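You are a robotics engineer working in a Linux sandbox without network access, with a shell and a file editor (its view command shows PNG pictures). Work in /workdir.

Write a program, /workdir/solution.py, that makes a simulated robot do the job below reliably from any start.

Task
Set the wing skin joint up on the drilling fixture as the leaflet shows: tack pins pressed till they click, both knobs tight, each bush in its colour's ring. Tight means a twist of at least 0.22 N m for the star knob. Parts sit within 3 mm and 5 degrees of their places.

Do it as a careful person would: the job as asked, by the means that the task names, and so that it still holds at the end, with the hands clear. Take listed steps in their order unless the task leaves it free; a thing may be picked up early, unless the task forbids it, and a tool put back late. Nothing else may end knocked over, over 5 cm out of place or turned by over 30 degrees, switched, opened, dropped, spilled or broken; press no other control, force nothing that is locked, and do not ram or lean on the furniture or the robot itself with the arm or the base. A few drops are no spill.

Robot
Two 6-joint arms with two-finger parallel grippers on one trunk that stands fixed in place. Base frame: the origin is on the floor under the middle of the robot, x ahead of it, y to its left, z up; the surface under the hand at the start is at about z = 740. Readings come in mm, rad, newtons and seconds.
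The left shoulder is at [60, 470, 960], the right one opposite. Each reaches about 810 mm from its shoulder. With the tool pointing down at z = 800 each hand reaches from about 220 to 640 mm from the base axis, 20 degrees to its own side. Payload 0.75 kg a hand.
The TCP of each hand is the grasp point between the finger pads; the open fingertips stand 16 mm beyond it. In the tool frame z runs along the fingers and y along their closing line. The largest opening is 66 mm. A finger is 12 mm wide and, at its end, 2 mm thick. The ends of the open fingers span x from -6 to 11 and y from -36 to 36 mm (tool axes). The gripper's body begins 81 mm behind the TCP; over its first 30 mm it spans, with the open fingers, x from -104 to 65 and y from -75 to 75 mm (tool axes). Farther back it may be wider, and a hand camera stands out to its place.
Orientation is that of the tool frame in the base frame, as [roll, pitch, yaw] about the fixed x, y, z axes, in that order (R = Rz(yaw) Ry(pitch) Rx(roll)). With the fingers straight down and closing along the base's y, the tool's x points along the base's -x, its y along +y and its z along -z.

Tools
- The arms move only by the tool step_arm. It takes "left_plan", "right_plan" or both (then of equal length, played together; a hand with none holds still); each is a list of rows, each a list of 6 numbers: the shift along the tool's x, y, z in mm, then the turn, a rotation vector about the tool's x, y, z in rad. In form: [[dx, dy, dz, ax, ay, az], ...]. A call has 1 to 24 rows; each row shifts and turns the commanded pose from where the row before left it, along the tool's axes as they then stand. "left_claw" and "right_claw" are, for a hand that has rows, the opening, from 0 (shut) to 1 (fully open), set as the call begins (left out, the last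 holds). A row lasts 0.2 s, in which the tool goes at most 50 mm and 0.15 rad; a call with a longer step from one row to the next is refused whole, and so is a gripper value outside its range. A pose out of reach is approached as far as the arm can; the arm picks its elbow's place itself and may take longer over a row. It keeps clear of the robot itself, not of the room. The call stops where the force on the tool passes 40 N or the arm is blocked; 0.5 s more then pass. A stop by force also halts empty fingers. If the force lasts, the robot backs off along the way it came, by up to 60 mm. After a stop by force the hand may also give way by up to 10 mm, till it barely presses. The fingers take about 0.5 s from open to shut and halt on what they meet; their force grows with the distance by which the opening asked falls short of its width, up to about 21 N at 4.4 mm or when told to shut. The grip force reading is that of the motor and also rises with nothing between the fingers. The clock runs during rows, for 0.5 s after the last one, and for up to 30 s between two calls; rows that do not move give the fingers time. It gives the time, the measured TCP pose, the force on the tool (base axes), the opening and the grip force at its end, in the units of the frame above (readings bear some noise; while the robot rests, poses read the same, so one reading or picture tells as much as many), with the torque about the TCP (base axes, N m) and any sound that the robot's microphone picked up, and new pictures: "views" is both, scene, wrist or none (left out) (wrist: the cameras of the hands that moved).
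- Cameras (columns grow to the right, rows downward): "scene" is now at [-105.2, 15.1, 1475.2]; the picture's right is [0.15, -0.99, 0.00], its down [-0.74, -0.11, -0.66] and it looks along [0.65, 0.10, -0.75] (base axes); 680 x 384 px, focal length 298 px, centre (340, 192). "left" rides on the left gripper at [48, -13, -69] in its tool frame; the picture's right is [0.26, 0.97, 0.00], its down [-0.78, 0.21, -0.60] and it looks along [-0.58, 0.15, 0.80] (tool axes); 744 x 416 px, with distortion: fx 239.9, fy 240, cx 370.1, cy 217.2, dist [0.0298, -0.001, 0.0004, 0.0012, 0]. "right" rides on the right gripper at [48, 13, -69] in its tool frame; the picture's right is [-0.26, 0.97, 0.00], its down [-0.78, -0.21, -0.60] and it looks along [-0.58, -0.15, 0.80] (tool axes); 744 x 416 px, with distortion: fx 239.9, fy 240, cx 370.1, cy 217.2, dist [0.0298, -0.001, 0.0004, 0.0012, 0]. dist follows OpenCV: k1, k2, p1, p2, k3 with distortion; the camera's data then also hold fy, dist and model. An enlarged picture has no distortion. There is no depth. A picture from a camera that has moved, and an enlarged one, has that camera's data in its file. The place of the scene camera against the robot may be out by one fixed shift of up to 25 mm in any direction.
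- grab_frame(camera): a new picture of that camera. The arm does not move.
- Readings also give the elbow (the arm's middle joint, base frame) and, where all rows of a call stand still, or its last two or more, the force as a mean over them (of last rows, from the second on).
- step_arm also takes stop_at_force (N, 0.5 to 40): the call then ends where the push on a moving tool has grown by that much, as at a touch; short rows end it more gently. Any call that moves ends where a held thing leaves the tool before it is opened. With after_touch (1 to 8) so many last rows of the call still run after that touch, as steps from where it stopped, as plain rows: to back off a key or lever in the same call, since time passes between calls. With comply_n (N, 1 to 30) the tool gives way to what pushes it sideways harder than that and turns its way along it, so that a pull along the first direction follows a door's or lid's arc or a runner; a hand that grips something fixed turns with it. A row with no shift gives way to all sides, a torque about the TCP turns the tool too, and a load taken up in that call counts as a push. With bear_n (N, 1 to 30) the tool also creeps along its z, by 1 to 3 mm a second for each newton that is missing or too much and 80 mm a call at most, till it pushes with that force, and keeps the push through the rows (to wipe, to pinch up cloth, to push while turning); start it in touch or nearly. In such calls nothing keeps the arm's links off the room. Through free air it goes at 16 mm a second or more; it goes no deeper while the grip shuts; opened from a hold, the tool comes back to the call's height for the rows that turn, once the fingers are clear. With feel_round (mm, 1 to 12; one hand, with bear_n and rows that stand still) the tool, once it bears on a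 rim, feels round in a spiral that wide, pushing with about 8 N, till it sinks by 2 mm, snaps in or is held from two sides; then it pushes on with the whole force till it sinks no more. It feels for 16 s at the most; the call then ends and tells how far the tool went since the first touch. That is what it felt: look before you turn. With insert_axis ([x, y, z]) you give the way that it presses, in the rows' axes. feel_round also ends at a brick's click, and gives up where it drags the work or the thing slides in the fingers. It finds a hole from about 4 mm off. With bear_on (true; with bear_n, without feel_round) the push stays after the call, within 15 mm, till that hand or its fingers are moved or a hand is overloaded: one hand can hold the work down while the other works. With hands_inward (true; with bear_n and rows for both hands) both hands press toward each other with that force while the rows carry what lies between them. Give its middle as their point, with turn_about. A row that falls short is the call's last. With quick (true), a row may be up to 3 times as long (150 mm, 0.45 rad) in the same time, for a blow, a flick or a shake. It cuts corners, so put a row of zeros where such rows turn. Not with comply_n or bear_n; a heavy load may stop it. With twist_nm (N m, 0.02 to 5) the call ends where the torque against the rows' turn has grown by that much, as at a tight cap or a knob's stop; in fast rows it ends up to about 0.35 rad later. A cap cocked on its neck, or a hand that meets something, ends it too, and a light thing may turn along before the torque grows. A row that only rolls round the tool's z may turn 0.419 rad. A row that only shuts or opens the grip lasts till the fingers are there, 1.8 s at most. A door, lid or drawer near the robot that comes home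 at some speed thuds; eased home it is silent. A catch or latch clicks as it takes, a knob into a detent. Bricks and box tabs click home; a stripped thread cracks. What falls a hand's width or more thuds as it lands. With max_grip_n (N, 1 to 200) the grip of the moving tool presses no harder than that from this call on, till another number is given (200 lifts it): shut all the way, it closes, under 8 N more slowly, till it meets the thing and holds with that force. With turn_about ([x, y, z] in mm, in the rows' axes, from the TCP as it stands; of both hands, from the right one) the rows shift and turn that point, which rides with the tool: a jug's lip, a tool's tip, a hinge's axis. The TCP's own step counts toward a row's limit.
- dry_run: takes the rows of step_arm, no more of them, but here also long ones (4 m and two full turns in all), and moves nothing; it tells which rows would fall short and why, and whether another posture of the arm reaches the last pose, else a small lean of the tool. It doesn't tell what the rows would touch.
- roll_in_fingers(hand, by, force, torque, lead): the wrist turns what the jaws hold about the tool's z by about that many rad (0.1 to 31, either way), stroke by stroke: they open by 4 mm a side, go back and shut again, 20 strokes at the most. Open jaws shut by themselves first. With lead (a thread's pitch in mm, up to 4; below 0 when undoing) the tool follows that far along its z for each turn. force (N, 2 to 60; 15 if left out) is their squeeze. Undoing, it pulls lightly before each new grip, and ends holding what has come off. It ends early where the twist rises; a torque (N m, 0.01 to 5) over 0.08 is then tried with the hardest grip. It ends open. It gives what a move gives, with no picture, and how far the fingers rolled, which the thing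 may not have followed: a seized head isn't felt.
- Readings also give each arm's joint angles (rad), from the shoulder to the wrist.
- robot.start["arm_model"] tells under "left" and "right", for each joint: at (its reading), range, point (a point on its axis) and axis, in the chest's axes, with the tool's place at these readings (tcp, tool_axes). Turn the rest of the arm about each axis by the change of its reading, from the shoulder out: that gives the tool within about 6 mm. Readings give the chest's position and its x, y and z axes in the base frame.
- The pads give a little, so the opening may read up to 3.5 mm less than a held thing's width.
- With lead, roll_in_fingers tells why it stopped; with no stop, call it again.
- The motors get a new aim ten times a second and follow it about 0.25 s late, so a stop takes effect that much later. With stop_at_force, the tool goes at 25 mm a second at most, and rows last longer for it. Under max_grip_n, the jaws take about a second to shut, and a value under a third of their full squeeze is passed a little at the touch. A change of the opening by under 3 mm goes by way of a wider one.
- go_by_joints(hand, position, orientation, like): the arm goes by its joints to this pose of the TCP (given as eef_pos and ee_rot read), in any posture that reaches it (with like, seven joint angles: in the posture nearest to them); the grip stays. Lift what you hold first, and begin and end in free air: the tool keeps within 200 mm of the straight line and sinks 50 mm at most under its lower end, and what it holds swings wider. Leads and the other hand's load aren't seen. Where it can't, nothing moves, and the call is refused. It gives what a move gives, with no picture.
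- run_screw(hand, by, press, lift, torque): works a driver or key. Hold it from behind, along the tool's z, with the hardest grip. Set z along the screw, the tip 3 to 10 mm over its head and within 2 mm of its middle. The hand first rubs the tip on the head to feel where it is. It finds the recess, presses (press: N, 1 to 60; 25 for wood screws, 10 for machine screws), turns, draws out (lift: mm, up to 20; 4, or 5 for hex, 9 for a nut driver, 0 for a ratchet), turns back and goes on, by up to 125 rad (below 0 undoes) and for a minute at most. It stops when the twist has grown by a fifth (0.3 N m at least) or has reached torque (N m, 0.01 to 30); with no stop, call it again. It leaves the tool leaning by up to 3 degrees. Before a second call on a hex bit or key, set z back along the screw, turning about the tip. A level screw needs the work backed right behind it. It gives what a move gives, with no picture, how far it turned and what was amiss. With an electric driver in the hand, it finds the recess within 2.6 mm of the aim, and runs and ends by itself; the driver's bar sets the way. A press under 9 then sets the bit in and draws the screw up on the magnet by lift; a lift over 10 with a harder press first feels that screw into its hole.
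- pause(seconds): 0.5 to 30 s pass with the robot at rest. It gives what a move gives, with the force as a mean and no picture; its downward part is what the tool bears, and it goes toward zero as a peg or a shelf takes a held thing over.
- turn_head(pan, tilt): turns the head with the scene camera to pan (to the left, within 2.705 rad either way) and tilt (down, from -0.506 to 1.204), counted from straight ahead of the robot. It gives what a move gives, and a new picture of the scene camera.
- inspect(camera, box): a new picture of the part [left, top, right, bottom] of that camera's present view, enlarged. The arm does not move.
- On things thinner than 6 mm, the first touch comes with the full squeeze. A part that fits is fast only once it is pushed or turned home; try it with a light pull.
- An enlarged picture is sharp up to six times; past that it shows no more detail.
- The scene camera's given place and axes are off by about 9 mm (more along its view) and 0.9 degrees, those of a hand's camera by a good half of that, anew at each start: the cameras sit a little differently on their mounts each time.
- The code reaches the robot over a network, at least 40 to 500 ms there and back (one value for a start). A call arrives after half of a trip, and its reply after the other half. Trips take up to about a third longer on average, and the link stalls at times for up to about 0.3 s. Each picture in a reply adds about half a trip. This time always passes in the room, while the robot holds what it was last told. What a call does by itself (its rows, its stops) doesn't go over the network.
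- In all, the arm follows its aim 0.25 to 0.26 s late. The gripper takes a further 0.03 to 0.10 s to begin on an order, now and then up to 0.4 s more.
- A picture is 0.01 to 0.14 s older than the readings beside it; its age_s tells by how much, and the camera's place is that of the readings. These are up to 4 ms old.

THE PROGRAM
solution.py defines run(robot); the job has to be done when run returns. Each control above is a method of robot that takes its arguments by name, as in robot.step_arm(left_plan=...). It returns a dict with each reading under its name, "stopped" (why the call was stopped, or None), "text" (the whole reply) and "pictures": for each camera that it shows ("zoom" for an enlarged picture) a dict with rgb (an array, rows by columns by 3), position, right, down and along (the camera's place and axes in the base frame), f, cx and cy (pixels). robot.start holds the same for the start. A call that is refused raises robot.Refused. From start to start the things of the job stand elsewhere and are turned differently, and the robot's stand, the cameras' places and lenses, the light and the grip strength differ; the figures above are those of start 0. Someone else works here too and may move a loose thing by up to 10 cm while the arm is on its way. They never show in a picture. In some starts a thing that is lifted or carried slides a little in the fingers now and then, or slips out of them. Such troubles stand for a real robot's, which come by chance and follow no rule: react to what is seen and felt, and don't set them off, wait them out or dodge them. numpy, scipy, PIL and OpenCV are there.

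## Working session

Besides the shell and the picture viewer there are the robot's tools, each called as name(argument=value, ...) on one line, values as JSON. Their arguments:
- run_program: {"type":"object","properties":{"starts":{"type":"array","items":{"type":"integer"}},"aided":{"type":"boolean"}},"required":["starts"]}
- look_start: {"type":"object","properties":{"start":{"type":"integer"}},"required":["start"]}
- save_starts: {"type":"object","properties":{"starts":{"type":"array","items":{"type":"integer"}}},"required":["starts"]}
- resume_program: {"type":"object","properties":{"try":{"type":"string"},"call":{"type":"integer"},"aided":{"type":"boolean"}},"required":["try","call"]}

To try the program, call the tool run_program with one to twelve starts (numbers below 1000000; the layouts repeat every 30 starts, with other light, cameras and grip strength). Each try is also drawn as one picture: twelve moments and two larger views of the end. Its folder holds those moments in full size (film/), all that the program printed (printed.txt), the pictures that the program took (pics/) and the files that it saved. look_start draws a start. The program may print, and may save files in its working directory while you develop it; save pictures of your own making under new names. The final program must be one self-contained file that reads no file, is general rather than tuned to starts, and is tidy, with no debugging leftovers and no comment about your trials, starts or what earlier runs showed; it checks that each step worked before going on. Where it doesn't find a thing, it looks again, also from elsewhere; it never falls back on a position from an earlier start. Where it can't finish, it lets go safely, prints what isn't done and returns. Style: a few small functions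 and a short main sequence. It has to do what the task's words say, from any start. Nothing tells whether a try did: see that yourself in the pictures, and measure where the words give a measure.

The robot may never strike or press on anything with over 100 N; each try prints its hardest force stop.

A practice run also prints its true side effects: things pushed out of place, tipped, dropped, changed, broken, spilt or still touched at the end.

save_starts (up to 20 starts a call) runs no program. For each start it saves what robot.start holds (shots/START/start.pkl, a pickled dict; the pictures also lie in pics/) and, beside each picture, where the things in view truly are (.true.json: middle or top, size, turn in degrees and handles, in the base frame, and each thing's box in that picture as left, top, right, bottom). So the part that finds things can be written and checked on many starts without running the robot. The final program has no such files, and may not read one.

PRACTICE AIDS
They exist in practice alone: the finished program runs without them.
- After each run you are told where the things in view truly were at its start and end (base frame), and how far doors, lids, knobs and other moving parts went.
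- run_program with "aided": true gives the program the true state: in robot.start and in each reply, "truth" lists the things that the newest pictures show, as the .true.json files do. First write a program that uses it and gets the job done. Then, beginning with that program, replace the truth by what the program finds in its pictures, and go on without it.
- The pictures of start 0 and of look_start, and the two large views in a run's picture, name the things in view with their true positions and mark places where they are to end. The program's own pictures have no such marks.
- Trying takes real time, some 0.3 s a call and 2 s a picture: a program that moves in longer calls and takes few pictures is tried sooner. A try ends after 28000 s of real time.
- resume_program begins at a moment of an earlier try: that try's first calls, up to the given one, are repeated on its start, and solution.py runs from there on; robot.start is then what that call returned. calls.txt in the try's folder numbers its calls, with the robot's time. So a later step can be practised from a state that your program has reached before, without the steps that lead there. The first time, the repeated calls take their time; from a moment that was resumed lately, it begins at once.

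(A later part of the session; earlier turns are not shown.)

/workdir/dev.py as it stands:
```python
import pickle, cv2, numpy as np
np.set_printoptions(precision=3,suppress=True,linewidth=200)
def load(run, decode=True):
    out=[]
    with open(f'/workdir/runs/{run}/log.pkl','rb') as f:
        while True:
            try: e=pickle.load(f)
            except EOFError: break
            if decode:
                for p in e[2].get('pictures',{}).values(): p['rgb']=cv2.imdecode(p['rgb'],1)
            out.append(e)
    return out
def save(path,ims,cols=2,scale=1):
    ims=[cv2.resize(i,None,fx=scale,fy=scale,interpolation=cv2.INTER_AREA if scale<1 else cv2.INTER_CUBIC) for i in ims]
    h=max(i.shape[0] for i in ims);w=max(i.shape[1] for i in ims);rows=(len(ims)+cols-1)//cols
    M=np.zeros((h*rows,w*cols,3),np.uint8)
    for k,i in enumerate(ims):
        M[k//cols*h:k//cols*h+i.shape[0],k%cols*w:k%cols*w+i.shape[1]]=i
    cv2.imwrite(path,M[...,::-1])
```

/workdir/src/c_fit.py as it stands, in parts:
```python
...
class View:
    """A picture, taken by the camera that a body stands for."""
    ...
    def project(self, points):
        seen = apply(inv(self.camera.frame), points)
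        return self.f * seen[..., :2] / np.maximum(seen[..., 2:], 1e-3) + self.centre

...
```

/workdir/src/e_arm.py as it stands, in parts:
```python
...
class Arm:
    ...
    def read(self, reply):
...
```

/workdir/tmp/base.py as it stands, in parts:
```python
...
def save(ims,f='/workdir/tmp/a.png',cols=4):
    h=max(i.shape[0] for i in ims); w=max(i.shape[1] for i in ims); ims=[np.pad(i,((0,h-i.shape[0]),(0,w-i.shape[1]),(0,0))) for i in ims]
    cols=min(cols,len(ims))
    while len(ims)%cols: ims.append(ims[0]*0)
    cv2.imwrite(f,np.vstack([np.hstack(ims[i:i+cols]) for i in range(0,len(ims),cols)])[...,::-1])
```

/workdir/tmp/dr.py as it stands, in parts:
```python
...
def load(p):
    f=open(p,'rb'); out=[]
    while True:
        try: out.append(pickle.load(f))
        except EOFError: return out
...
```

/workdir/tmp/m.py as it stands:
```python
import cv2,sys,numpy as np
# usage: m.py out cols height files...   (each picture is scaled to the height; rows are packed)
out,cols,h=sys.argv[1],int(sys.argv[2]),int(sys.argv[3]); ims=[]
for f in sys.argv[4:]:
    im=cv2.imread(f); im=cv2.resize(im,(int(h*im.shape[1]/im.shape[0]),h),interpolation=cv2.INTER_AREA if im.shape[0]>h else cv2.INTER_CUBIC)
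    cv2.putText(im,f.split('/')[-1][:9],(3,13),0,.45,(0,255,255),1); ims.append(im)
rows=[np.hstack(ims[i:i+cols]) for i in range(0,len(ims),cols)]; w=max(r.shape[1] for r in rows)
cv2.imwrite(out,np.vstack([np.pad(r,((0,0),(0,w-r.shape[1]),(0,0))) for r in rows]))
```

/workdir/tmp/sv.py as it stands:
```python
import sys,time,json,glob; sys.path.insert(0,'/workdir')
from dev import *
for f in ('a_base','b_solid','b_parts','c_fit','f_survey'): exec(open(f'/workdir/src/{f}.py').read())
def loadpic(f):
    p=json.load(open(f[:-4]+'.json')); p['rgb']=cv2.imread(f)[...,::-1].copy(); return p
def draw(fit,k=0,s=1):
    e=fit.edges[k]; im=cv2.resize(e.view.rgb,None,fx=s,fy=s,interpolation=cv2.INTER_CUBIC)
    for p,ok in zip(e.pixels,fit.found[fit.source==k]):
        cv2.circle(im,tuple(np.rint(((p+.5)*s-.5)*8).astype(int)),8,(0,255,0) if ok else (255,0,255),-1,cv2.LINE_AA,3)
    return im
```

```bash
cd /workdir && cat src/i_skills.py; cat src/z_dev.py; cat build.py; cat tmp/pl.py tmp/x1.py tmp/s.sh
```

```text
# ---------------------------------------------------------------- taking and setting down

ROLL = .32


def focus(body, frame):
    """Points that a picture has to take in to show a part at a frame, and what is next to it."""
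    reach, top = LONG.get(body.kind, 0) + 15, outline_of(body.kind, 12)[:, 2].max() + 18
    return np.r_[around(apply(frame, UP * 15), 48), apply(frame, [(-reach, 0, 0), (reach, 0, 0), (0, 0, top)])]


def examine(cell, arm, part):
    """Measures the part below the hand. A small one that fits badly may have tumbled into another posture."""
    fit = cell.look(arm, focus(part, part.frame), [part], {part: resting(part, 1.5, 1 if part.kind in LONG else 5)})
    for seed in (1, 2):
        if fit.support()[0] < .55:
            fit = fit.again(seed, {part: resting(part, 3, 2 if part.kind in LONG else 10)})
    if fit.support()[0] < (.55 if part.upright else .8):
        cell.things.remove(part)
        score, rival = search_for(cell, part.kind, fit.views, True) if part.kind in TUMBLES else (0, None)
        note(f'rival {score:.2f} {rival and (rival.middle.round(), rival.frame[:3, 2].round(2))} against {fit.support()[0]:.2f}')  #dev
        if fit.support()[0] < max(.42, score):
            fit.undo()
            cell.things += [rival] * int(score > .35)
            raise Trouble(f'the {part.kind} is not where it was')
        cell.things.append(part)
    arm.learn(fit)


def take_hold(cell, part, seat):
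    """Closes the hand that can best bring a part to a seat on it; tells which arm that is."""
    cost, arm, grasp, opening = plan(cell, part, seat)
    note(f'==== {seat.kind} {part.place.round()} -> {seat.frame[:3, 3].round()} cost {cost:.1f} {arm and (arm.name, np.degrees(np.arccos(-grasp[2, 2] * .9999)).round(), opening)}')  #dev
    if cost == np.inf:
        raise Trouble(f'the {part.kind} is out of reach')
    park(cell, cell.arms[arm.side > 0])
    above = part.outline()[:, 2].max() - (part.frame @ grasp)[2, 3] + 22
    arm.travel(shifted(part.frame @ grasp, UP * (above + 10)), opening)
    examine(cell, arm, part)
    hand = part.frame @ grasp
    arm.settle(arm.hand, shifted(hand, UP * above), 1.3)
    if arm.slide(hand[2, 3] - arm.hand.place[2]) > 4:
        raise Trouble(f'the fingers met something above the {part.kind}')
    arm.grip(0)
    note(f'pick width {arm.width} miss {gap(arm.hand.frame, hand).round(3)}')  #dev
    if not arm.grips(part):
        raise Trouble(f'the fingers missed the {part.kind}')
    part.attach(arm.hand)
    arm.held = part
    part.local = shifted(part.local, (0, -apply(part.local, part.handle)[1], 0))
    return arm


def in_hand(arm, shift, pitch):
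    """The prior of the held part: the jaws fix it across, but it may sit higher, or turned between them."""
    prior = loose((shift, .5, shift), (1.5, pitch, 1.5), arm.hand.frame[:3, :3], apply(arm.hand.frame, PINCH) - arm.held.place)
    return np.c_[prior, loose(0, (0, 0, pitch * 1.5 * (arm.held.kind == 'knob')), arm.held.frame[:3, :3])]


def surroundings(cell, seat):
    """The things around a seat that tell where it is, with the prior of its support if that can be pushed about."""
    if seat.support in (None, cell.things[0]):
        return [cell.things[0]] + cell.placed, {}
    return [seat.support, cell.things[0]] + cell.placed, {seat.support: resting(seat.support, 2, .3)}


def sight(cell, arm, seat):
    """Measures how the held part stands to its seat."""
    part, (near, free) = arm.held, surroundings(cell, seat)
    priors = [{part: in_hand(arm, shift, pitch)} for shift, pitch in ((1.2, 2), (4, 10), (4, 10), (9, 14), (9, 14))]
    fit = cell.look(arm, focus(part, shifted(part.frame, -UP * 12)), [part] + near, {**priors[0], **free}, from_head=True)
    for seed, prior in enumerate(priors[1:]):
        if fit.support(part)[0] < (.8 if part.kind in LONG else .55):
            fit = fit.again(seed, prior)
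            note(f'again {fit.support(part)}')  #dev
    if fit.support(part)[0] < .45:
        fit.undo()
        if seat.support:
            raise Trouble(f'the {part.kind} is not seen in the fingers')
        return
    arm.learn(fit)
    note(f'in hand {gap(fit.first[part], part.local).round(3)} hand {gap(fit.first[arm.hand], arm.hand.frame).round(3)}')  #dev


def aim(cell, arm, seat):
    """The seat's frame, turned as suits the arm best."""
    cost, frame, _ = seat_site(cell, arm.held, seat, 5).best(arm, inv(arm.held.local), (6,))
    if cost == np.inf:
        raise Trouble(f'the {seat.kind} cannot be set down as it sits in the fingers')
    return pose(axes=(inv(seat.frame) @ frame)[:3, :3])


def misses(part, goal):
    """How far the two ends of a part are from their places."""
    ends = np.outer(SIDES, (LONG.get(part.kind, 0), 0, 0))
    return apply(part.frame, ends) - apply(goal, ends)


def heights(part, goal):
    return misses(part, goal)[:, 2]


def catch_studs(cell, arm, seat, goal):
    """Rolled about its length, a bar wedges on a stud's tip, so its other end still bears while that feels for its stud."""
    arm.slide(seat.entry - heights(arm.held, goal).mean() - 8)
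    for _ in range(3):
        arm.feel(8, 3)
        sight(cell, arm, seat)
        report(arm, goal, 'felt')  #dev
        if np.abs(misses(arm.held, goal)[:, :2]).max() > 5 or np.ptp(heights(arm.held, goal)) > 16:
            break
        if heights(arm.held, goal).max() < seat.entry - 3.2:
            return True
    return False


def level(arm, goal, lift):
    """Takes the roll out of a held bar."""
    for share in (1 / 3, 1 / 2, 1):
        roll = turn_of((inv(goal) @ arm.held.frame)[:3, :3]) * (share, 0, 0)
        way = arm.way_to(arm.held, shifted(arm.held.frame @ pose(axes=turn(-roll)), UP * lift))
        arm.move([nudged(arm.command, way * (k + 1) / 6) for k in range(6)])


def push_home(cell, arm, seat, goal):
    """Lowers the held part, working it in where it is held up; tells whether it got to its seat."""
    part, cell.heard = arm.held, ''
    clicks = part.kind == 'pin' and seat.support.kind == 'fixture'
    for force in (0, 9, 10, 11, 12):
        left = heights(part, goal)
        if force and (part.kind in ('stringer', 'jig', 'spacer') and left.max() < seat.entry - 6):
            arm.shake(turn(UP * (force - 9) * .4) @ goal[:3, 1], -force / 2)
        elif force:
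            arm.feel(force, 4 if left.mean() > seat.entry - 6 else 2)
        if not force or heights(part, goal).mean() > 7:
            arm.slide(-heights(part, goal).mean() - 9)
        if 'snap' in cell.heard:
            return True
        if part.kind in LONG or seat.support is not cell.things[0] or abs(heights(part, goal).mean()) > 3:
            sight(cell, arm, seat)
        report(arm, goal, f'pushed {force}')  #dev
        if heights(part, goal).max() < 3 and not clicks:
            return True
    return False


def insert(cell, arm, seat):
    """Brings the held part over its seat and works it in."""
    part, spin = arm.held, aim(cell, arm, seat)
    on_studs = part.kind in ('stringer', 'jig') and seat.support
    roll = ROLL * np.sign((seat.frame @ spin)[0, 1]) if on_studs else 0
    rolled = spin @ pose(axes=turn((roll, 0, 0)))
    arm.travel(shifted(seat.frame @ rolled, UP * (seat.entry + 15)) @ inv(part.local))
    for _ in range(5):
        sight(cell, arm, seat)
        goal = seat.frame @ spin
        arm.settle(part, shifted(seat.frame @ rolled, UP * (seat.entry + 6)), 1.2 if seat.support else 4)
        if not seat.support:
            arm.slide(-heights(part, goal).mean() - 9)
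            return
        caught = not on_studs or catch_studs(cell, arm, seat, goal)
        if on_studs:
            level(arm, goal, -3 if caught else 8)
        if caught and push_home(cell, arm, seat, goal):
            return
        if arm.slide(max(seat.entry + 14 - heights(part, goal).min(), 8), 24) > 8:
            break
    raise Trouble(f'the {part.kind} does not go in')


def nearest_spin(part, seat):
    return min((seat.frame @ spin for spin in spins(TURNS[part.kind] if part.kind in LONG else 72)),
               key=lambda frame: norm(gap(frame, part.frame)[3:]))


def seated(part, seat):
    miss = misses(part, nearest_spin(part, seat))
    return part.upright and norm(miss[:, :2], axis=1).max() < 3.2 and np.abs(miss[:, 2]).max() < 2.6


def release(cell, arm, seat):
    """Lets go, draws the hand up and looks whether the part has stayed in its seat."""
    part, arm.held, (near, free) = arm.held, None, surroundings(cell, seat)
    part.attach(None)
    arm.move([arm.poised(.4)] * 2)
    arm.grip(arm.width + 9)
    part.frame = nearest_spin(part, seat)
    arm.slide(part.outline()[:, 2].max() - arm.hand.place[2] + 32, 40)
    prior = loose(1.5, 1 if part.kind in LONG else 3) if seat.support else resting(part, 3, 3)
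    fit = cell.look(arm, focus(part, part.frame), [part] + near, {part: prior, **free}, from_head=bool(seat.support))
    for seed in (1, 2):
        if fit.support(part)[0] < .55:
            fit = fit.again(seed)
    note(f'released {part.kind} {fit.support(part)[0]:.2f} off {gap(fit.first[part], part.frame).round(3)}')  #dev
    arm.learn(fit)
    if not seat.support:
        return
    if 'snap' not in cell.heard and not (fit.support(part)[0] > .35 and seated(part, seat)):
        raise Trouble(f'the {part.kind} has not stayed in its seat')
    part.frame = nearest_spin(part, seat)


def carry(cell, part, seat):
    arm = take_hold(cell, part, seat)
    if arm.slide(30, 22) > 12:
        raise Trouble(f'the {part.kind} does not come up')
    insert(cell, arm, seat)
    release(cell, arm, seat)


def drawn(jig, far):
    """The jig's frame when it is drawn along its length toward the robot."""
    return shifted(jig.frame, -far * np.sign(jig.frame[0, 0]) * jig.frame[:3, 0])


def draw_out(cell, jig):
    """Draws the jig along the bench by one of its arms, till the fingers have room at its middle."""
    start = jig.frame
    for goal in [drawn(jig, far) for far in range(50, 140, 15)]:
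        jig.frame = goal
        if taking(cell, jig) < EASY:
            break
    jig.frame, seat = start, Seat('jig', None, goal, 0)
    jig.handle, jig.width = (-98, 0, 8.5), 22
    try:
        arm = take_hold(cell, jig, seat)
        way = arm.way_to(jig, shifted(jig.frame, goal[:3, 3] - start[:3, 3]))
        arm.move([nudged(arm.poised(.5), way * share) for share in np.linspace(0, 1, 20)])
        release(cell, arm, Seat('jig', None, flat(*jig.place[:2], start[2, 3], yaw_of(jig.frame)), 0))
    finally:
        jig.handle, jig.width = GRIPS['jig']


# ---------------------------------------------------------------- the knobs

HALF_PITCH = .625
THREAD = 7.
TWIST = .44  # as read at the wrist, whose own friction takes up to 0.2 of it


def over_knob(arm, knob):
    """The most upright frame in which the hand can grasp a knob and give it half a turn, and how much that leans."""
    x, y, _ = knob.place - arm.shoulder
    for lean in np.arange(0, .3, .02):
        hand = pose(knob.place + UP * 21, hand_axes(np.arctan2(y, x), lean)) @ pose(-PINCH * UP)
        if arm.headroom(hand, 597) > 15:
            return lean, hand @ flat(0, 0, 0, (yaw_of(hand) - yaw_of(knob.frame)) % (np.pi / 3) - 2 * np.pi / 3)
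    return np.inf, None


def knob_height(cell, arm, knob, seat):
    """Measures how far a knob on its stud is above the jig."""
    others = [thing for thing in [cell.things[0]] + cell.placed if thing is not knob]
    fit = cell.look(arm, focus(knob, knob.frame), [knob] + others, {knob: loose((.4, .4, 1.5), (.5, .5, 18))}, from_head=True)
    for seed in range(1, 5):
        if fit.support(knob)[0] < .55:
            fit = fit.again(seed)
    if fit.support(knob)[0] < .45:
        fit.undo()
        raise Trouble('the knob is not seen on its stud')
    arm.learn(fit)
    note(f'@ knob {(knob.place - seat.frame[:3, 3] + UP * 7).round(1)} {fit.support(knob)[0]:.2f} hand {(apply(arm.hand.frame, PINCH * UP) - knob.place).round(1)}')  #dev
    return knob.place[2] - seat.frame[2, 3] + THREAD


def wind_up(arm):
    """Turns on by small steps; tells whether the wrist has come to bear the twist that it takes."""
    most = 0
    for _ in range(10):
        arm.roll(.025, 2)
        note(f'twist {arm.twisting:.2f} w {arm.width}')  #dev
        most = max(most, arm.twisting)
        if most > TWIST + .08:
            break
    return most > TWIST


def stroke(arm, knob, slowly):
    """Gives the knob half a turn at most; tells whether it turned, is tight, or slipped in the fingers."""
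    arm.grip(0)
    first, place = arm.joints(arm.reading)[5], arm.hand.place
    stopped = arm.roll(np.pi, 72 if slowly else 23, twist_nm=.25)
    tight = stopped and wind_up(arm)
    turned = (arm.joints(arm.reading)[5] - first + 1) % (2 * np.pi) - 1
    square = arm.grips(knob) and norm((arm.hand.place - place)[:2]) < 9
    note(f'@ stroke {slowly} turned {turned:.2f} w {arm.width} moved {(arm.hand.place - place).round(1)} M {arm.twisting:.2f} {bool(stopped)}')  #dev
    arm.grip(58)
    knob.frame = knob.frame @ flat(0, 0, -HALF_PITCH * turned / np.pi, -turned)
    arm.roll(-turned if stopped else -np.pi)
    return 'tight' if square and tight else 'turned' if square and not stopped else 'slipped'


def tighten(cell, knob, seat):
    """Runs a knob down until it is seen to sit on the jig and has withstood the full twist."""
    arm = min(cell.arms, key=lambda arm: over_knob(arm, knob)[0])
    if over_knob(arm, knob)[1] is None:
        raise Trouble('the knob cannot be turned')
    park(cell, cell.arms[arm.side > 0])
    note(f'==== tighten lean {over_knob(arm, knob)[0]}')  #dev
    arm.travel(shifted(over_knob(arm, knob)[1], UP * 26), 58)
    height = knob_height(cell, arm, knob, seat)
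    for _ in range(9):
        hand = over_knob(arm, knob)[1]
        arm.settle(arm.hand, shifted(hand, UP * 14), 1.3)
        arm.slide(hand[2, 3] - arm.hand.place[2])
        for count in range(5):
            outcome = stroke(arm, knob, slowly=height - count * HALF_PITCH < 1.5)
            if outcome != 'turned':
                break
        arm.slide(22, 30)
        height = knob_height(cell, arm, knob, seat)
        if outcome == 'tight' and height < 1.3:
            return
    raise Trouble('the knob does not get tight')


# ---- development aids
import pickle as _pk, time as _tm, sys as _sys, types as _ty, os as _os, json as _js
np.set_printoptions(precision=3, suppress=True, linewidth=200)
_m = _sys.modules['sol'] = _ty.ModuleType('sol')
for _n, _c in list(globals().items()):
    if isinstance(_c, type) and _c.__module__ == Body.__module__ and _n != 'Body':
        setattr(_m, _n, _c)
_m.Body = Body
for _c in list(vars(_m).values()):
    if isinstance(_c, type): _c.__module__ = 'sol'
Cell.__getstate__ = lambda self: {k: v for k, v in self.__dict__.items() if k not in ('robot', 'reply')}
View.__getstate__ = lambda self: {k: v for k, v in self.__dict__.items() if k not in ('smooth', 'masks')}
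def _set(self, d):
    self.__dict__.update(d); self.smooth = cv2.GaussianBlur(self.rgb.astype(np.float32), (0, 0), .8)
View.__setstate__ = _set
DEV = dict(n=0, t=0, t0=_tm.time(), on=False, cfg={})
class Logged:
    def __init__(self, robot):
        self.r = robot; self.Refused = robot.Refused; self.start = self.last = robot.start; self.f = open('log.pkl', 'wb')
    def __getattr__(self, name):
        def call(**kw):
            DEV['n'] += 1
            rep = getattr(self.r, name)(**kw)
            DEV['t'] = rep.get('time_s', DEV['t'])
            _pk.dump((name, kw, {k: v for k, v in rep.items() if k != 'pictures'}, DEV['n']), self.f); self.f.flush()
            if rep.get('stopped'): note(f'   stopped: {rep["stopped"][:110]}')
            if name == 'go_by_joints': note(f'   anchor {np.round(np.subtract(rep[kw["hand"] + "_eef_pos"], self.last[kw["hand"] + "_eef_pos"]), 1)} F {self.last[kw["hand"] + "_ft_force"]} -> {rep[kw["hand"] + "_ft_force"]}')
            if 'left_eef_pos' in rep: self.last = rep
            extra = [l for l in rep['text'].split('\n') if not l.startswith(('left_', 'right_', 'time_s', 'chest', 'head pan', 'stopped', 'stops so far')) and 'joints allow' not in l]
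            if extra and name not in ('inspect', 'turn_head'): note(f'   text: {" / ".join(extra)[:300]}')
            return rep
        return call
def note(text):
    if DEV['on']: DEV['out'].write(f'{DEV["n"]:4d} {DEV["t"]:6.0f} {_tm.time() - DEV["t0"]:5.0f} {text}\n')
    else: print(text)
def dev_start(robot):
    DEV['out'] = open('out.txt', 'w', buffering=1); DEV['on'] = True; _os.makedirs('dbg', exist_ok=True)
    DEV['cfg'] = _js.load(open('/workdir/dev.json'))
    return Logged(robot)
def overlay(fit, k=0, s=1):
    e = fit.edges[k]; im = cv2.resize(e.view.rgb, None, fx=s, fy=s, interpolation=cv2.INTER_CUBIC)
    for p, ok in zip(e.pixels, fit.found[fit.source == k]):
        cv2.circle(im, tuple(np.rint(((p + .5) * s - .5) * 8).astype(int)), 8, (0, 255, 0) if ok else (255, 0, 255), -1, cv2.LINE_AA, 3)
    return im
def show(fit):
    note('look ' + ' '.join(f'{str(b.kind)[:8]} {fit.support(b)[0]:.2f}/{fit.support(b)[1]}' for b in fit.bodies if (fit.owner == b).any()) + f' |x| {norm(fit.x):.1f}')
    if DEV['on']:
        ims = [cv2.resize(overlay(fit, k), (744, 417)) for k in range(len(fit.views))]
        cv2.imwrite(f'dbg/{DEV["n"]:04d}.jpg', np.hstack(ims)[..., ::-1], [1, 92])
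def snapshot(cell, *more):
    if DEV['on']: _pk.dump((cell, *more), open(f'dbg/{DEV["n"]:04d}.pkl', 'wb'))
def dev_go(cell, todo):
    _pk.dump(cell, open(f'state{DEV["n"]:04d}_{len(todo)}.pkl', 'wb'))
def dev_look(cell, arm, seat):
    part = arm.held
    fit = cell.look(arm, focus(part, part.frame), [part, cell.things[0]] + cell.placed, {part: in_hand(arm, 2, 5)}, from_head=True)
    g = min((gap(part.frame, seat.frame @ s) for s in spins(72)), key=lambda g: norm(g[3:]))
    note(f'   devlook miss {g[:3].round(1)} {(g[3:] * 1e3).round()} in hand {gap(fit.first[part], part.local).round(3)}'); fit.undo()

def report(arm, goal, tag):
    part = arm.held; h = LONG.get(part.kind, 0); pts = np.array([(-h, 0, 0), (h, 0, 0)])
    e = apply(inv(goal) @ part.frame, pts) - pts
    r = turn_of((inv(goal) @ part.frame)[:3, :3])
    note(f'@ {tag} s {e[0, 0]:.1f} l {e[:, 1].round(1)} z {e[:, 2].round(1)} roll {r[0]:.2f} {r[1]:.2f} F {(arm.force @ goal[:3, :3]).round(1)}')
import sys,json,re
parts='a_base b_solid b_parts c_fit d_kin f_survey e_arm g_cell h_plan i_skills j_main'.split()
src='\n\n\n'.join(open(f'/workdir/src/{p}.py').read().strip('\n') for p in parts)+'\n'
if sys.argv[1:]==['final']:
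    src=''.join(l for l in src.splitlines(True) if not l.rstrip().endswith('#dev'))
else:
    src+=open('/workdir/src/z_dev.py').read()
    json.dump(dict((a.split('=')[0],int(a.split('=')[1]) if a.split('=')[1].isdigit() else a.split('=')[1]) for a in sys.argv[1:]),open('/workdir/dev.json','w'))
open('/workdir/solution.py','w').write(src)
import sys,time,pickle; sys.path.insert(0,'/workdir')
exec(open('/workdir/solution.py').read())
class R: pass
def carry(cell,part,seat):
    global line
    way=plan(cell,part,seat)
    line+=f' {seat.kind}{"" if seat.support is cell.things[0] else "*"+str(seat.frame[:2,3].round().astype(int)).replace(" ",",")}:{way[0]:.0f}{way[1].name[0] if way[1] else ""}{int(np.degrees(np.arccos(-way[2][2,2]*.9999))) if way[1] else ""}'
    part.frame=seat.frame
note=lambda t:0
for s in map(int,sys.argv[1:]):
    r=R(); r.start=pickle.load(open(f'/workdir/shots/{s}/start.pkl','rb'))
    cell=Cell(r); cell.things=[Body(k,f) for k,f in pickle.load(open(f'/workdir/tmp/layout{s}.pkl','rb'))]
    line=f'start {s} {cell.things[0].place[:2].round()}'; t=time.time()
    fetch_early(cell)
    for seat in list(leaflet_order(cell)):
        cell.placed.append(fill(cell,seat))
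    print(line,round(time.time()-t))
exec(open('/workdir/tmp/base.py').read())
cell=pickle.load(open(sorted(glob.glob('runs/029_start16/state*'))[0],'rb'))
for a in cell.arms: a.shunned=[]
for t in cell.things: t.handle,t.width=GRIPS.get(t.kind,(0,0))
for seat in list(leaflet_order(cell)):
    p=cell.loose_parts(seat.kind)[0]; site=seat_site(cell,p,seat); res=[]
    for arm in cell.arms:
        r=[]
        for c,g in grasps(p):
            for f in site.frames:
                h=f@g; s=max(norm(arm.wrist(shifted(arm.reading_at(h),UP*z))) for z in (0,60))
                if s<660 and site.crowding(h,min(p.width+8,66))<np.inf: r.append((round(s),round(np.degrees(np.arccos(-g[2,2]*.9999))),round(c,1),site.crowding(h,min(p.width+8,66))))
        res.append(sorted(r)[:2])
    print(seat.kind,seat.frame[:2,3].round(),str(res).replace('np.float64',''))
    p.frame=seat.frame; cell.placed.append(p)
    if seat.kind=='knob': p.frame=shifted(p.frame,-UP*7); print([over_knob(a,p)[0] for a in cell.arms])
#!/bin/bash
# usage: s.sh run [regex] [from] [to]
grep -E "${2:-====|!!}" /workdir/runs/$1/out.txt | awk "\$1>=${3:-0} && \$1<=${4:-99999}" | sed -E 's/np.float64//; s/ +/ /g; s/text: the (left|right) tool went since the first touch/went/' | cut -c1-${W:-125} | awk "NR<=${N:-45}"
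```

View /workdir/start0/pics/000_scene.png

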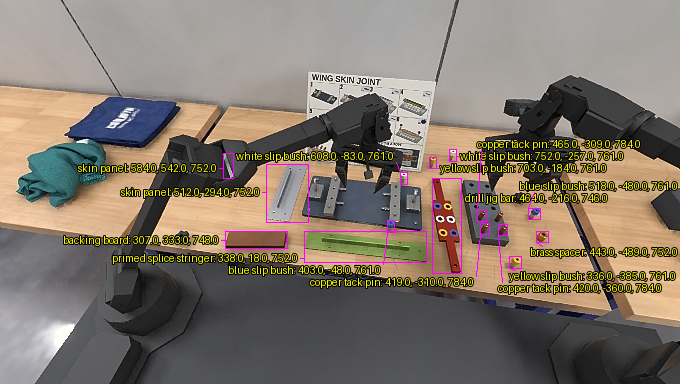

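```bash
cd /workdir && cat tmp/base.py tmp/rv.py tmp/ed.py; ls runs | tail -20; ls shots; ls tmp | head -100; cat dev.json
```

```text
import sys,time,pickle,glob; sys.path.insert(0,'/workdir')
exec(open('/workdir/solution.py').read())
def snap(run,n): return pickle.load(open(f'/workdir/runs/{run}/dbg/{n:04d}.pkl','rb'))
def crop(view,pt,marks,half=40,s=6,cols=None):
    c=np.rint(view.project(np.array(pt,float))).astype(int); im=np.pad(view.rgb,((200,200),(200,200),(0,0)))
    im=im[c[1]-half+200:c[1]+half+200,c[0]-half+200:c[0]+half+200]
    im=cv2.resize(im,None,fx=s,fy=s,interpolation=cv2.INTER_CUBIC)
    for p in view.project(np.array(marks,float)):
        cv2.circle(im,tuple(np.rint((p-c+half+.5)*s-.5).astype(int)),1,(255,0,255),-1)
    return im
def save(ims,f='/workdir/tmp/a.png',cols=4):
    h=max(i.shape[0] for i in ims); w=max(i.shape[1] for i in ims); ims=[np.pad(i,((0,h-i.shape[0]),(0,w-i.shape[1]),(0,0))) for i in ims]
    cols=min(cols,len(ims))
    while len(ims)%cols: ims.append(ims[0]*0)
    cv2.imwrite(f,np.vstack([np.hstack(ims[i:i+cols]) for i in range(0,len(ims),cols)])[...,::-1])
exec(open('/workdir/tmp/base.py').read())
import json
def loadpic(f):
    p=json.load(open(f[:-4]+'.json')); p['rgb']=cv2.imread(f)[...,::-1].copy(); return p
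run,state,*nums=sys.argv[1:]
cell=pickle.load(open(f'/workdir/runs/{run}/{state}','rb'))
V=[View(loadpic(f'/workdir/runs/{run}/pics/{n}_zoom.png'),cell.eye) for n in nums]
cell.bench_views=lambda:V
cell.view=lambda pts,arm=None: min(V,key=lambda v:norm(v.project(pts.mean(0))-v.size/2))
cell.things.remove(cell.loose_parts("knob")[0]); t=time.time(); review(cell); print(time.time()-t)
for k in cell.things:
    if k.kind in TUMBLES and not k.upright:
        print(k.kind,k.frame.round(2))
        save([crop(cell.view(k.middle[None]),k.middle,k.outline(3),half=30,s=8)])
        def carry(cell,part,seat):
            w=plan(cell,part,seat); print('carry',w[0],w[1] and w[1].name,w[2],seat.frame.round(2)); part.frame=seat.frame
        for _ in range(3):
            t=time.time()
            if not k.upright: stand_up(cell,k); print(time.time()-t)
def sub(f,a,b,n=1):
    s=open('/workdir/src/'+f).read(); assert s.count(a)>=1,(f,a); open('/workdir/src/'+f,'w').write(s.replace(a,b) if n==0 else s.replace(a,b,n))
def span(f,a,b,new):
    s=open('/workdir/src/'+f).read(); i=s.index(a); j=s.index(b,i+1) if b else len(s); open('/workdir/src/'+f,'w').write(s[:i]+new+s[j:])
025_start3
025_start4
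025_start5
026_start2
026_start3
026_start4
026_start5
027_start0
027_start1
027_start3
027_start4
028_start10
028_start6
028_start7
028_start9
029_start11
029_start12
029_start13
029_start16
030_start13
0
1
10
11
12
13
14
15
16
17
18
19
2
3
4
5
6
7
8
9
G.pkl
a.jpg
a.png
b.png
ba.py
base.py
c.png
col.py
dim2.py
dims.py
dr.py
dr2.py
ed.py
edge.py
ff.py
fing.py
geo.py
ims.pkl
k1.py
k2.py
ke.py
ke2.py
kk.py
layout0.pkl
layout1.pkl
layout10.pkl
layout2.pkl
layout3.pkl
layout4.pkl
layout5.pkl
layout6.pkl
layout7.pkl
layout8.pkl
layout9.pkl
leaf.py
lg.py
m.py
o.sh
o1.txt
o2.txt
p3.py
p4.py
p5.py
p6.py
pl.py
pl2.py
pl3.py
rv.py
s.sh
scenefits.pkl
st.py
stat.py
sv.py
sv1.png
sv1.py
sv10.png
sv2.png
sv2.py
sv3.png
sv4.png
sv5.png
sv6.png
sv7.png
sv8.png
sv9.png
t.py
tq.py
tq2.py
wr.pkl
wr.py
x1.py
x2.py
x3.py
x4.py
xh.py
{}
```

```bash
cd /workdir && ls shots/16 shots/16/pics; python - <<'E'
import json,glob,numpy as np
rel={}
for s in range(20):
    th={}
    for f in glob.glob(f'shots/{s}/pics/*.true.json'):
        d=json.load(open(f))
        d=d if isinstance(d,list) else d.get('things',d)
        for t in d:
            th[(t['name'],tuple(np.round(t.get('middle',t.get('top'))[:2])))]=t
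    fx=[t for t in th.values() if 'fixture' in t['name']]
    if s==0: print(json.dumps(list(th.values())[0]), [k for k in th])
    if not fx: print(s,'nofix'); continue
    f=np.array(fx[0].get('middle',fx[0].get('top')))
    P=np.array([t.get('middle',t.get('top')) for t in th.values()])-f
    print(s,f[:2],len(P),P[:,:2].min(0).round(),P[:,:2].max(0).round())
E
cat tmp/sv2.py | head -40; cat tmp/pl3.py | head -30
```

```text
shots/16:
pics
start.pkl

shots/16/pics:
000_left.json
000_left.png
000_left.true.json
000_right.json
000_right.png
000_right.true.json
000_scene.json
000_scene.png
000_scene.true.json
exec(open('/workdir/tmp/sv.py').read())
SF=pickle.load(open('/workdir/tmp/scenefits.pkl','rb')); ims=[]
for s in (4,7,8,10):
    P=[loadpic(f) for f in SF[s][0]]; cam=Body('cam',SF[s][1]); V=[View(p,cam) for p in P]
    ims.append(V[0].rgb[150:,:].copy()); 
    m=V[0].masks
    ims.append((np.stack([m['black'],m['plate'],m['grey']],-1)*255).astype(np.uint8)[150:])
save('tmp/a.png',ims,2)
import sys,time,pickle; sys.path.insert(0,'/workdir')
exec(open('/workdir/solution.py').read())
class R: pass
for s in (7,10):
    r=R(); r.start=pickle.load(open(f'/workdir/shots/{s}/start.pkl','rb'))
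    cell=Cell(r); cell.things=[Body(k,f) for k,f in pickle.load(open(f'/workdir/tmp/layout{s}.pkl','rb'))]
    seats=list(leaflet_order(cell))
    for seat in seats[:-6]:
        p=cell.loose_parts(seat.kind)[0]; p.frame=seat.frame; cell.placed.append(p)
    for seat in seats[-6:]:
        for p in cell.loose_parts(seat.kind):
            src=Site(cell,p,p.frame,24); tg=seat_site(cell,p,seat)
            print(s,seat.kind,p.place.round(),seat.frame[:3,3].round())
            for arm in cell.arms:
                print('   ',arm.name,'src',np.array([src.best(arm,g)[0] for c,g in grasps(p.kind,False)]).round(0),'tgt',np.array([tg.best(arm,g,(8,))[0] for c,g in grasps(p.kind,False)]).round(0))
            break
        p.frame=seat.frame; cell.placed.append(p)Traceback (most recent call last):
  File "<stdin>", line 9, in <module>
TypeError: 'NoneType' object is not subscriptable
```

```bash
cd /workdir && head -c 900 shots/16/pics/000_scene.true.json; echo; cat tmp/sv.py | head -50
```

```text
{"time_s": 0.0, "things": [{"name": "backing board", "centre": [387.0, 272.0, 748.0], "size": [169.0, 50.0, 16.0], "yaw": -100.0, "tilt": 0, "foot_top_z": [740.0, 756.0], "box": [212, 269, 269, 289]}, {"name": "skin panel", "centre": [600.0, 219.0, 752.0], "size": [250.0, 75.0, 24.0], "yaw": 178.0, "tilt": 0, "foot_top_z": [740.0, 764.0], "box": [249, 206, 279, 257]}, {"name": "skin panel", "centre": [586.0, 449.0, 752.0], "size": [250.0, 75.0, 24.0], "yaw": 105.0, "tilt": 0, "foot_top_z": [740.0, 764.0], "box": [176, 225, 238, 250]}, {"name": "primed splice stringer", "centre": [405.0, -33.0, 752.0], "size": [344.0, 58.0, 24.0], "yaw": -88.0, "tilt": 0, "foot_top_z": [740.0, 764.0], "box": [283, 253, 387, 281]}, {"name": "drill jig bar", "centre": [529.0, -288.0, 746.0], "size": [344.0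, 58.0, 12.0], "yaw": -1.0, "tilt": 0, "foot_top_z": [740.0, 752.0], "box": [387, 199, 416, 272]}, {"na
import sys,time,json,glob; sys.path.insert(0,'/workdir')
from dev import *
for f in ('a_base','b_solid','b_parts','c_fit','f_survey'): exec(open(f'/workdir/src/{f}.py').read())
def loadpic(f):
    p=json.load(open(f[:-4]+'.json')); p['rgb']=cv2.imread(f)[...,::-1].copy(); return p
def draw(fit,k=0,s=1):
    e=fit.edges[k]; im=cv2.resize(e.view.rgb,None,fx=s,fy=s,interpolation=cv2.INTER_CUBIC)
    for p,ok in zip(e.pixels,fit.found[fit.source==k]):
        cv2.circle(im,tuple(np.rint(((p+.5)*s-.5)*8).astype(int)),8,(0,255,0) if ok else (255,0,255),-1,cv2.LINE_AA,3)
    return im
```

```bash
cd /workdir && python - <<'E'
import json,glob,numpy as np
for s in range(20):
    th={}
    for f in glob.glob(f'shots/{s}/pics/*.true.json'):
        for t in json.load(open(f))['things']:
            p=t.get('centre') or t.get('top')
            if p: th[(t['name'],tuple(np.round(p[:2])))]=(t['name'],p)
    fx=[p for n,p in th.values() if 'fixture' in n]
    if s==0: print(sorted(k[0] for k in th))
    if not fx: print(s,'nofix'); continue
    f=np.array(fx[0])
    P=np.array([p for n,p in th.values() if 'leaf' not in n])-f
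    print(s,f[:2],len(P),P[:,:2].min(0).round(),P[:,:2].max(0).round())
E
ls runs/029_start16/pics | head -30; grep -E "find" runs/029_start16/out.txt | head -50
```

```text
['backing board', 'blue slip bush', 'blue slip bush', 'brass spacer', 'brass spacer', 'copper tack pin', 'copper tack pin', 'copper tack pin', 'drill jig bar', 'primed splice stringer', 'skin panel', 'skin panel', 'white slip bush', 'white slip bush', 'yellow slip bush', 'yellow slip bush']
0 nofix
1 nofix
2 nofix
3 nofix
4 nofix
5 nofix
6 nofix
7 nofix
8 nofix
9 nofix
10 nofix
11 nofix
12 nofix
13 nofix
14 nofix
15 nofix
16 nofix
17 nofix
18 nofix
19 nofix
000_left.json
000_left.png
000_right.json
000_right.png
000_scene.json
000_scene.png
006_zoom.json
006_zoom.png
009_zoom.json
009_zoom.png
015_zoom.json
015_zoom.png
018_zoom.json
018_zoom.png
019_scene.json
019_scene.png
020_zoom.json
020_zoom.png
021_zoom.json
021_zoom.png
022_zoom.json
022_zoom.png
026_zoom.json
026_zoom.png
030_zoom.json
030_zoom.png
034_zoom.json
034_zoom.png
038_zoom.json
038_zoom.png
  18     29    27 find fixture 0.76 (array([560.9, -13.9, 761.4]), array([0., 0., 1.]))
  18     29    28 find jig 0.80 (array([ 546.5, -283.8,  750. ]), array([0., 0., 1.]))
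  18     29    29 find stringer 0.97 (array([421.3, -29.8, 745.3]), array([0., 0., 1.]))
  18     29    30 find board 0.97 (array([401.9, 275. , 747.6]), array([0., 0., 1.]))
  18     29    32 find skin 0.93 (array([615.3, 220.6, 745.1]), array([0., 0., 1.]))
  18     29    33 find skin 0.94 (array([596.9, 452.2, 745.1]), array([0., 0., 1.]))
  18     29    34 find block 0.87 (array([ 567.7, -387.9,  767.4]), array([0., 0., 1.]))
  18     29    36 find leaflet 0.79 (array([851.8,  37.4, 870. ]), array([0., 0., 1.]))
  18     29    36 find pin 0.65 (array([ 473.3, -412.7,  786.8]), array([-0.01,  0.  ,  1.  ]))
  18     29    36 find pin 0.61 (array([ 473. , -362.5,  786.6]), array([-0., -0.,  1.]))
  18     29    38 find pin 0.55 (array([ 519. , -362.6,  786.6]), array([-0.  ,  0.01,  1.  ]))
  18     29    39 find pin 0.54 (array([ 519.1, -412.7,  786.6]), array([-0.01, -0.01,  1.  ]))
  18     29    44 find knob 0.20 (array([ 219.4, -379.2,  755.4]), array([0., 0., 1.]))
  18     29    45 find spacer 0.81 (array([ 353.9, -376.3,  752. ]), array([0., 0., 1.]))
  18     29    46 find spacer 0.80 (array([351.2, -72.8, 752. ]), array([0., 0., 1.]))
  18     29    49 find blue 0.16 (array([ 232. , -417.6,  770.7]), array([0., 0., 1.]))
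  18     29    49 find yellow 0.76 (array([ 550.9, -199.6,  770.7]), array([0., 0., 1.]))
  18     29    50 find yellow 0.64 (array([ 464.2, -502. ,  770.7]), array([0., 0., 1.]))
  18     29    50 find white 0.69 (array([ 398.3, -364.7,  770.7]), array([0., 0., 1.]))
  18     29    51 find white 0.76 (array([ 569.7, -480.4,  770.7]), array([0., 0., 1.]))
  96    272   220 find knob 0.85 (array([433.8, 489.7, 755.7]), array([0., 0., 1.]))
  97    272   223 find knob 0.81 (array([ 791.7, -395.7,  755.7]), array([0., 0., 1.]))
 103    272   236 find blue 0.23 (array([251.2, 544.7, 749.6]), array([0.58, 0.81, 0.09]))
 112    272   261 find blue 0.21 (array([257.6, 554. , 749.6]), array([0.59, 0.8 , 0.09]))
 121    272   288 find blue 0.23 (array([253.3, 547.7, 749.7]), array([0.58, 0.81, 0.09]))
 130    272   314 find blue 0.34 (array([255. , 551.5, 749.6]), array([ 0.83, -0.55,  0.03]))
 136    272   327 find blue 0.63 (array([ 414.8, -438.3,  771.2]), array([0., 0., 1.]))
```

```bash
cd /workdir && python tmp/m.py tmp/a.png 2 384 runs/029_start16/pics/020_zoom.png runs/029_start16/pics/021_zoom.png runs/029_start16/pics/022_zoom.png runs/029_start16/pics/019_scene.png; python - <<'E'
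import json,glob
for s in (16,):
    th={}
    for f in glob.glob(f'/workdir/shots/{s}/pics/*.true.json'):
        for t in json.load(open(f))['things']:
            th[(t['name'],tuple(t.get('centre',[0])))]=1
    print(sorted(th))
E
```

```text
[('backing board', (387.0, 272.0, 748.0)), ('blue slip bush', (401.0, -443.0, 761.0)), ('blue slip bush', (677.0, -76.0, 761.0)), ('brass spacer', (337.0, -76.0, 752.0)), ('brass spacer', (339.0, -380.0, 752.0)), ('copper tack pin', (458.0, -417.0, 784.0)), ('copper tack pin', (458.0, -367.0, 784.0)), ('copper tack pin', (504.0, -367.0, 784.0)), ('drill jig bar', (529.0, -288.0, 746.0)), ('primed splice stringer', (405.0, -33.0, 752.0)), ('skin panel', (586.0, 449.0, 752.0)), ('skin panel', (600.0, 219.0, 752.0)), ('white slip bush', (384.0, -369.0, 761.0)), ('white slip bush', (554.0, -485.0, 761.0)), ('yellow slip bush', (449.0, -506.0, 761.0)), ('yellow slip bush', (537.0, -204.0, 761.0))]
```

View /workdir/tmp/a.png

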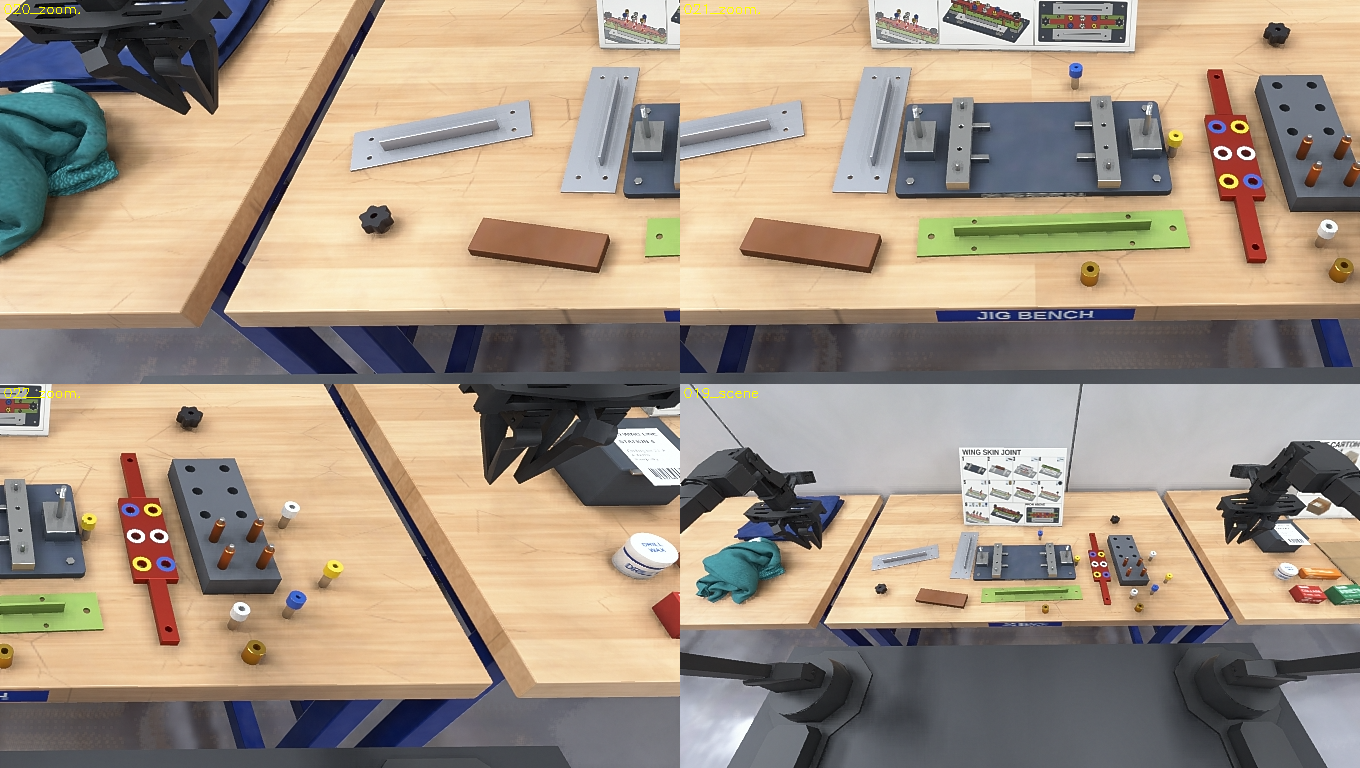

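```bash
cd /workdir && cat > tmp/x5.py <<'E'
exec(open('/workdir/tmp/base.py').read())
import json
def loadpic(f):
    p=json.load(open(f[:-4]+'.json')); p['rgb']=cv2.imread(f)[...,::-1].copy(); return p
ims=[]
for run in ('028_start6','028_start7','028_start9','028_start10','029_start11','029_start12','029_start13','029_start16','027_start0'):
    cell=pickle.load(open(sorted(glob.glob(f'runs/{run}/state*'))[0],'rb'))
    f=sorted(glob.glob(f'runs/{run}/pics/*_scene.png'))[1]
    v=View(loadpic(f),cell.eye); fx=cell.things[0].place
    xs,ys=np.meshgrid(np.arange(420,-340,-4.),np.arange(800,-800,-4.),indexing='ij')
    P=np.stack([xs+fx[0],ys+fx[1],0*xs+fx[2]],-1); px=v.project(P).astype(np.float32)
    im=cv2.remap(v.rgb,px[...,0],px[...,1],cv2.INTER_LINEAR)
    cv2.rectangle(im,((800-630)//4,(420-300)//4),((800+630)//4,(420+230)//4),(255,0,0))
    cv2.putText(im,f'{run} {fx[:2].round()}',(2,10),0,.35,(0,0,0))
    ims.append(im)
save(ims,cols=3)
E
OMP_NUM_THREADS=1 python tmp/x5.py
```

```text
(no output)
```

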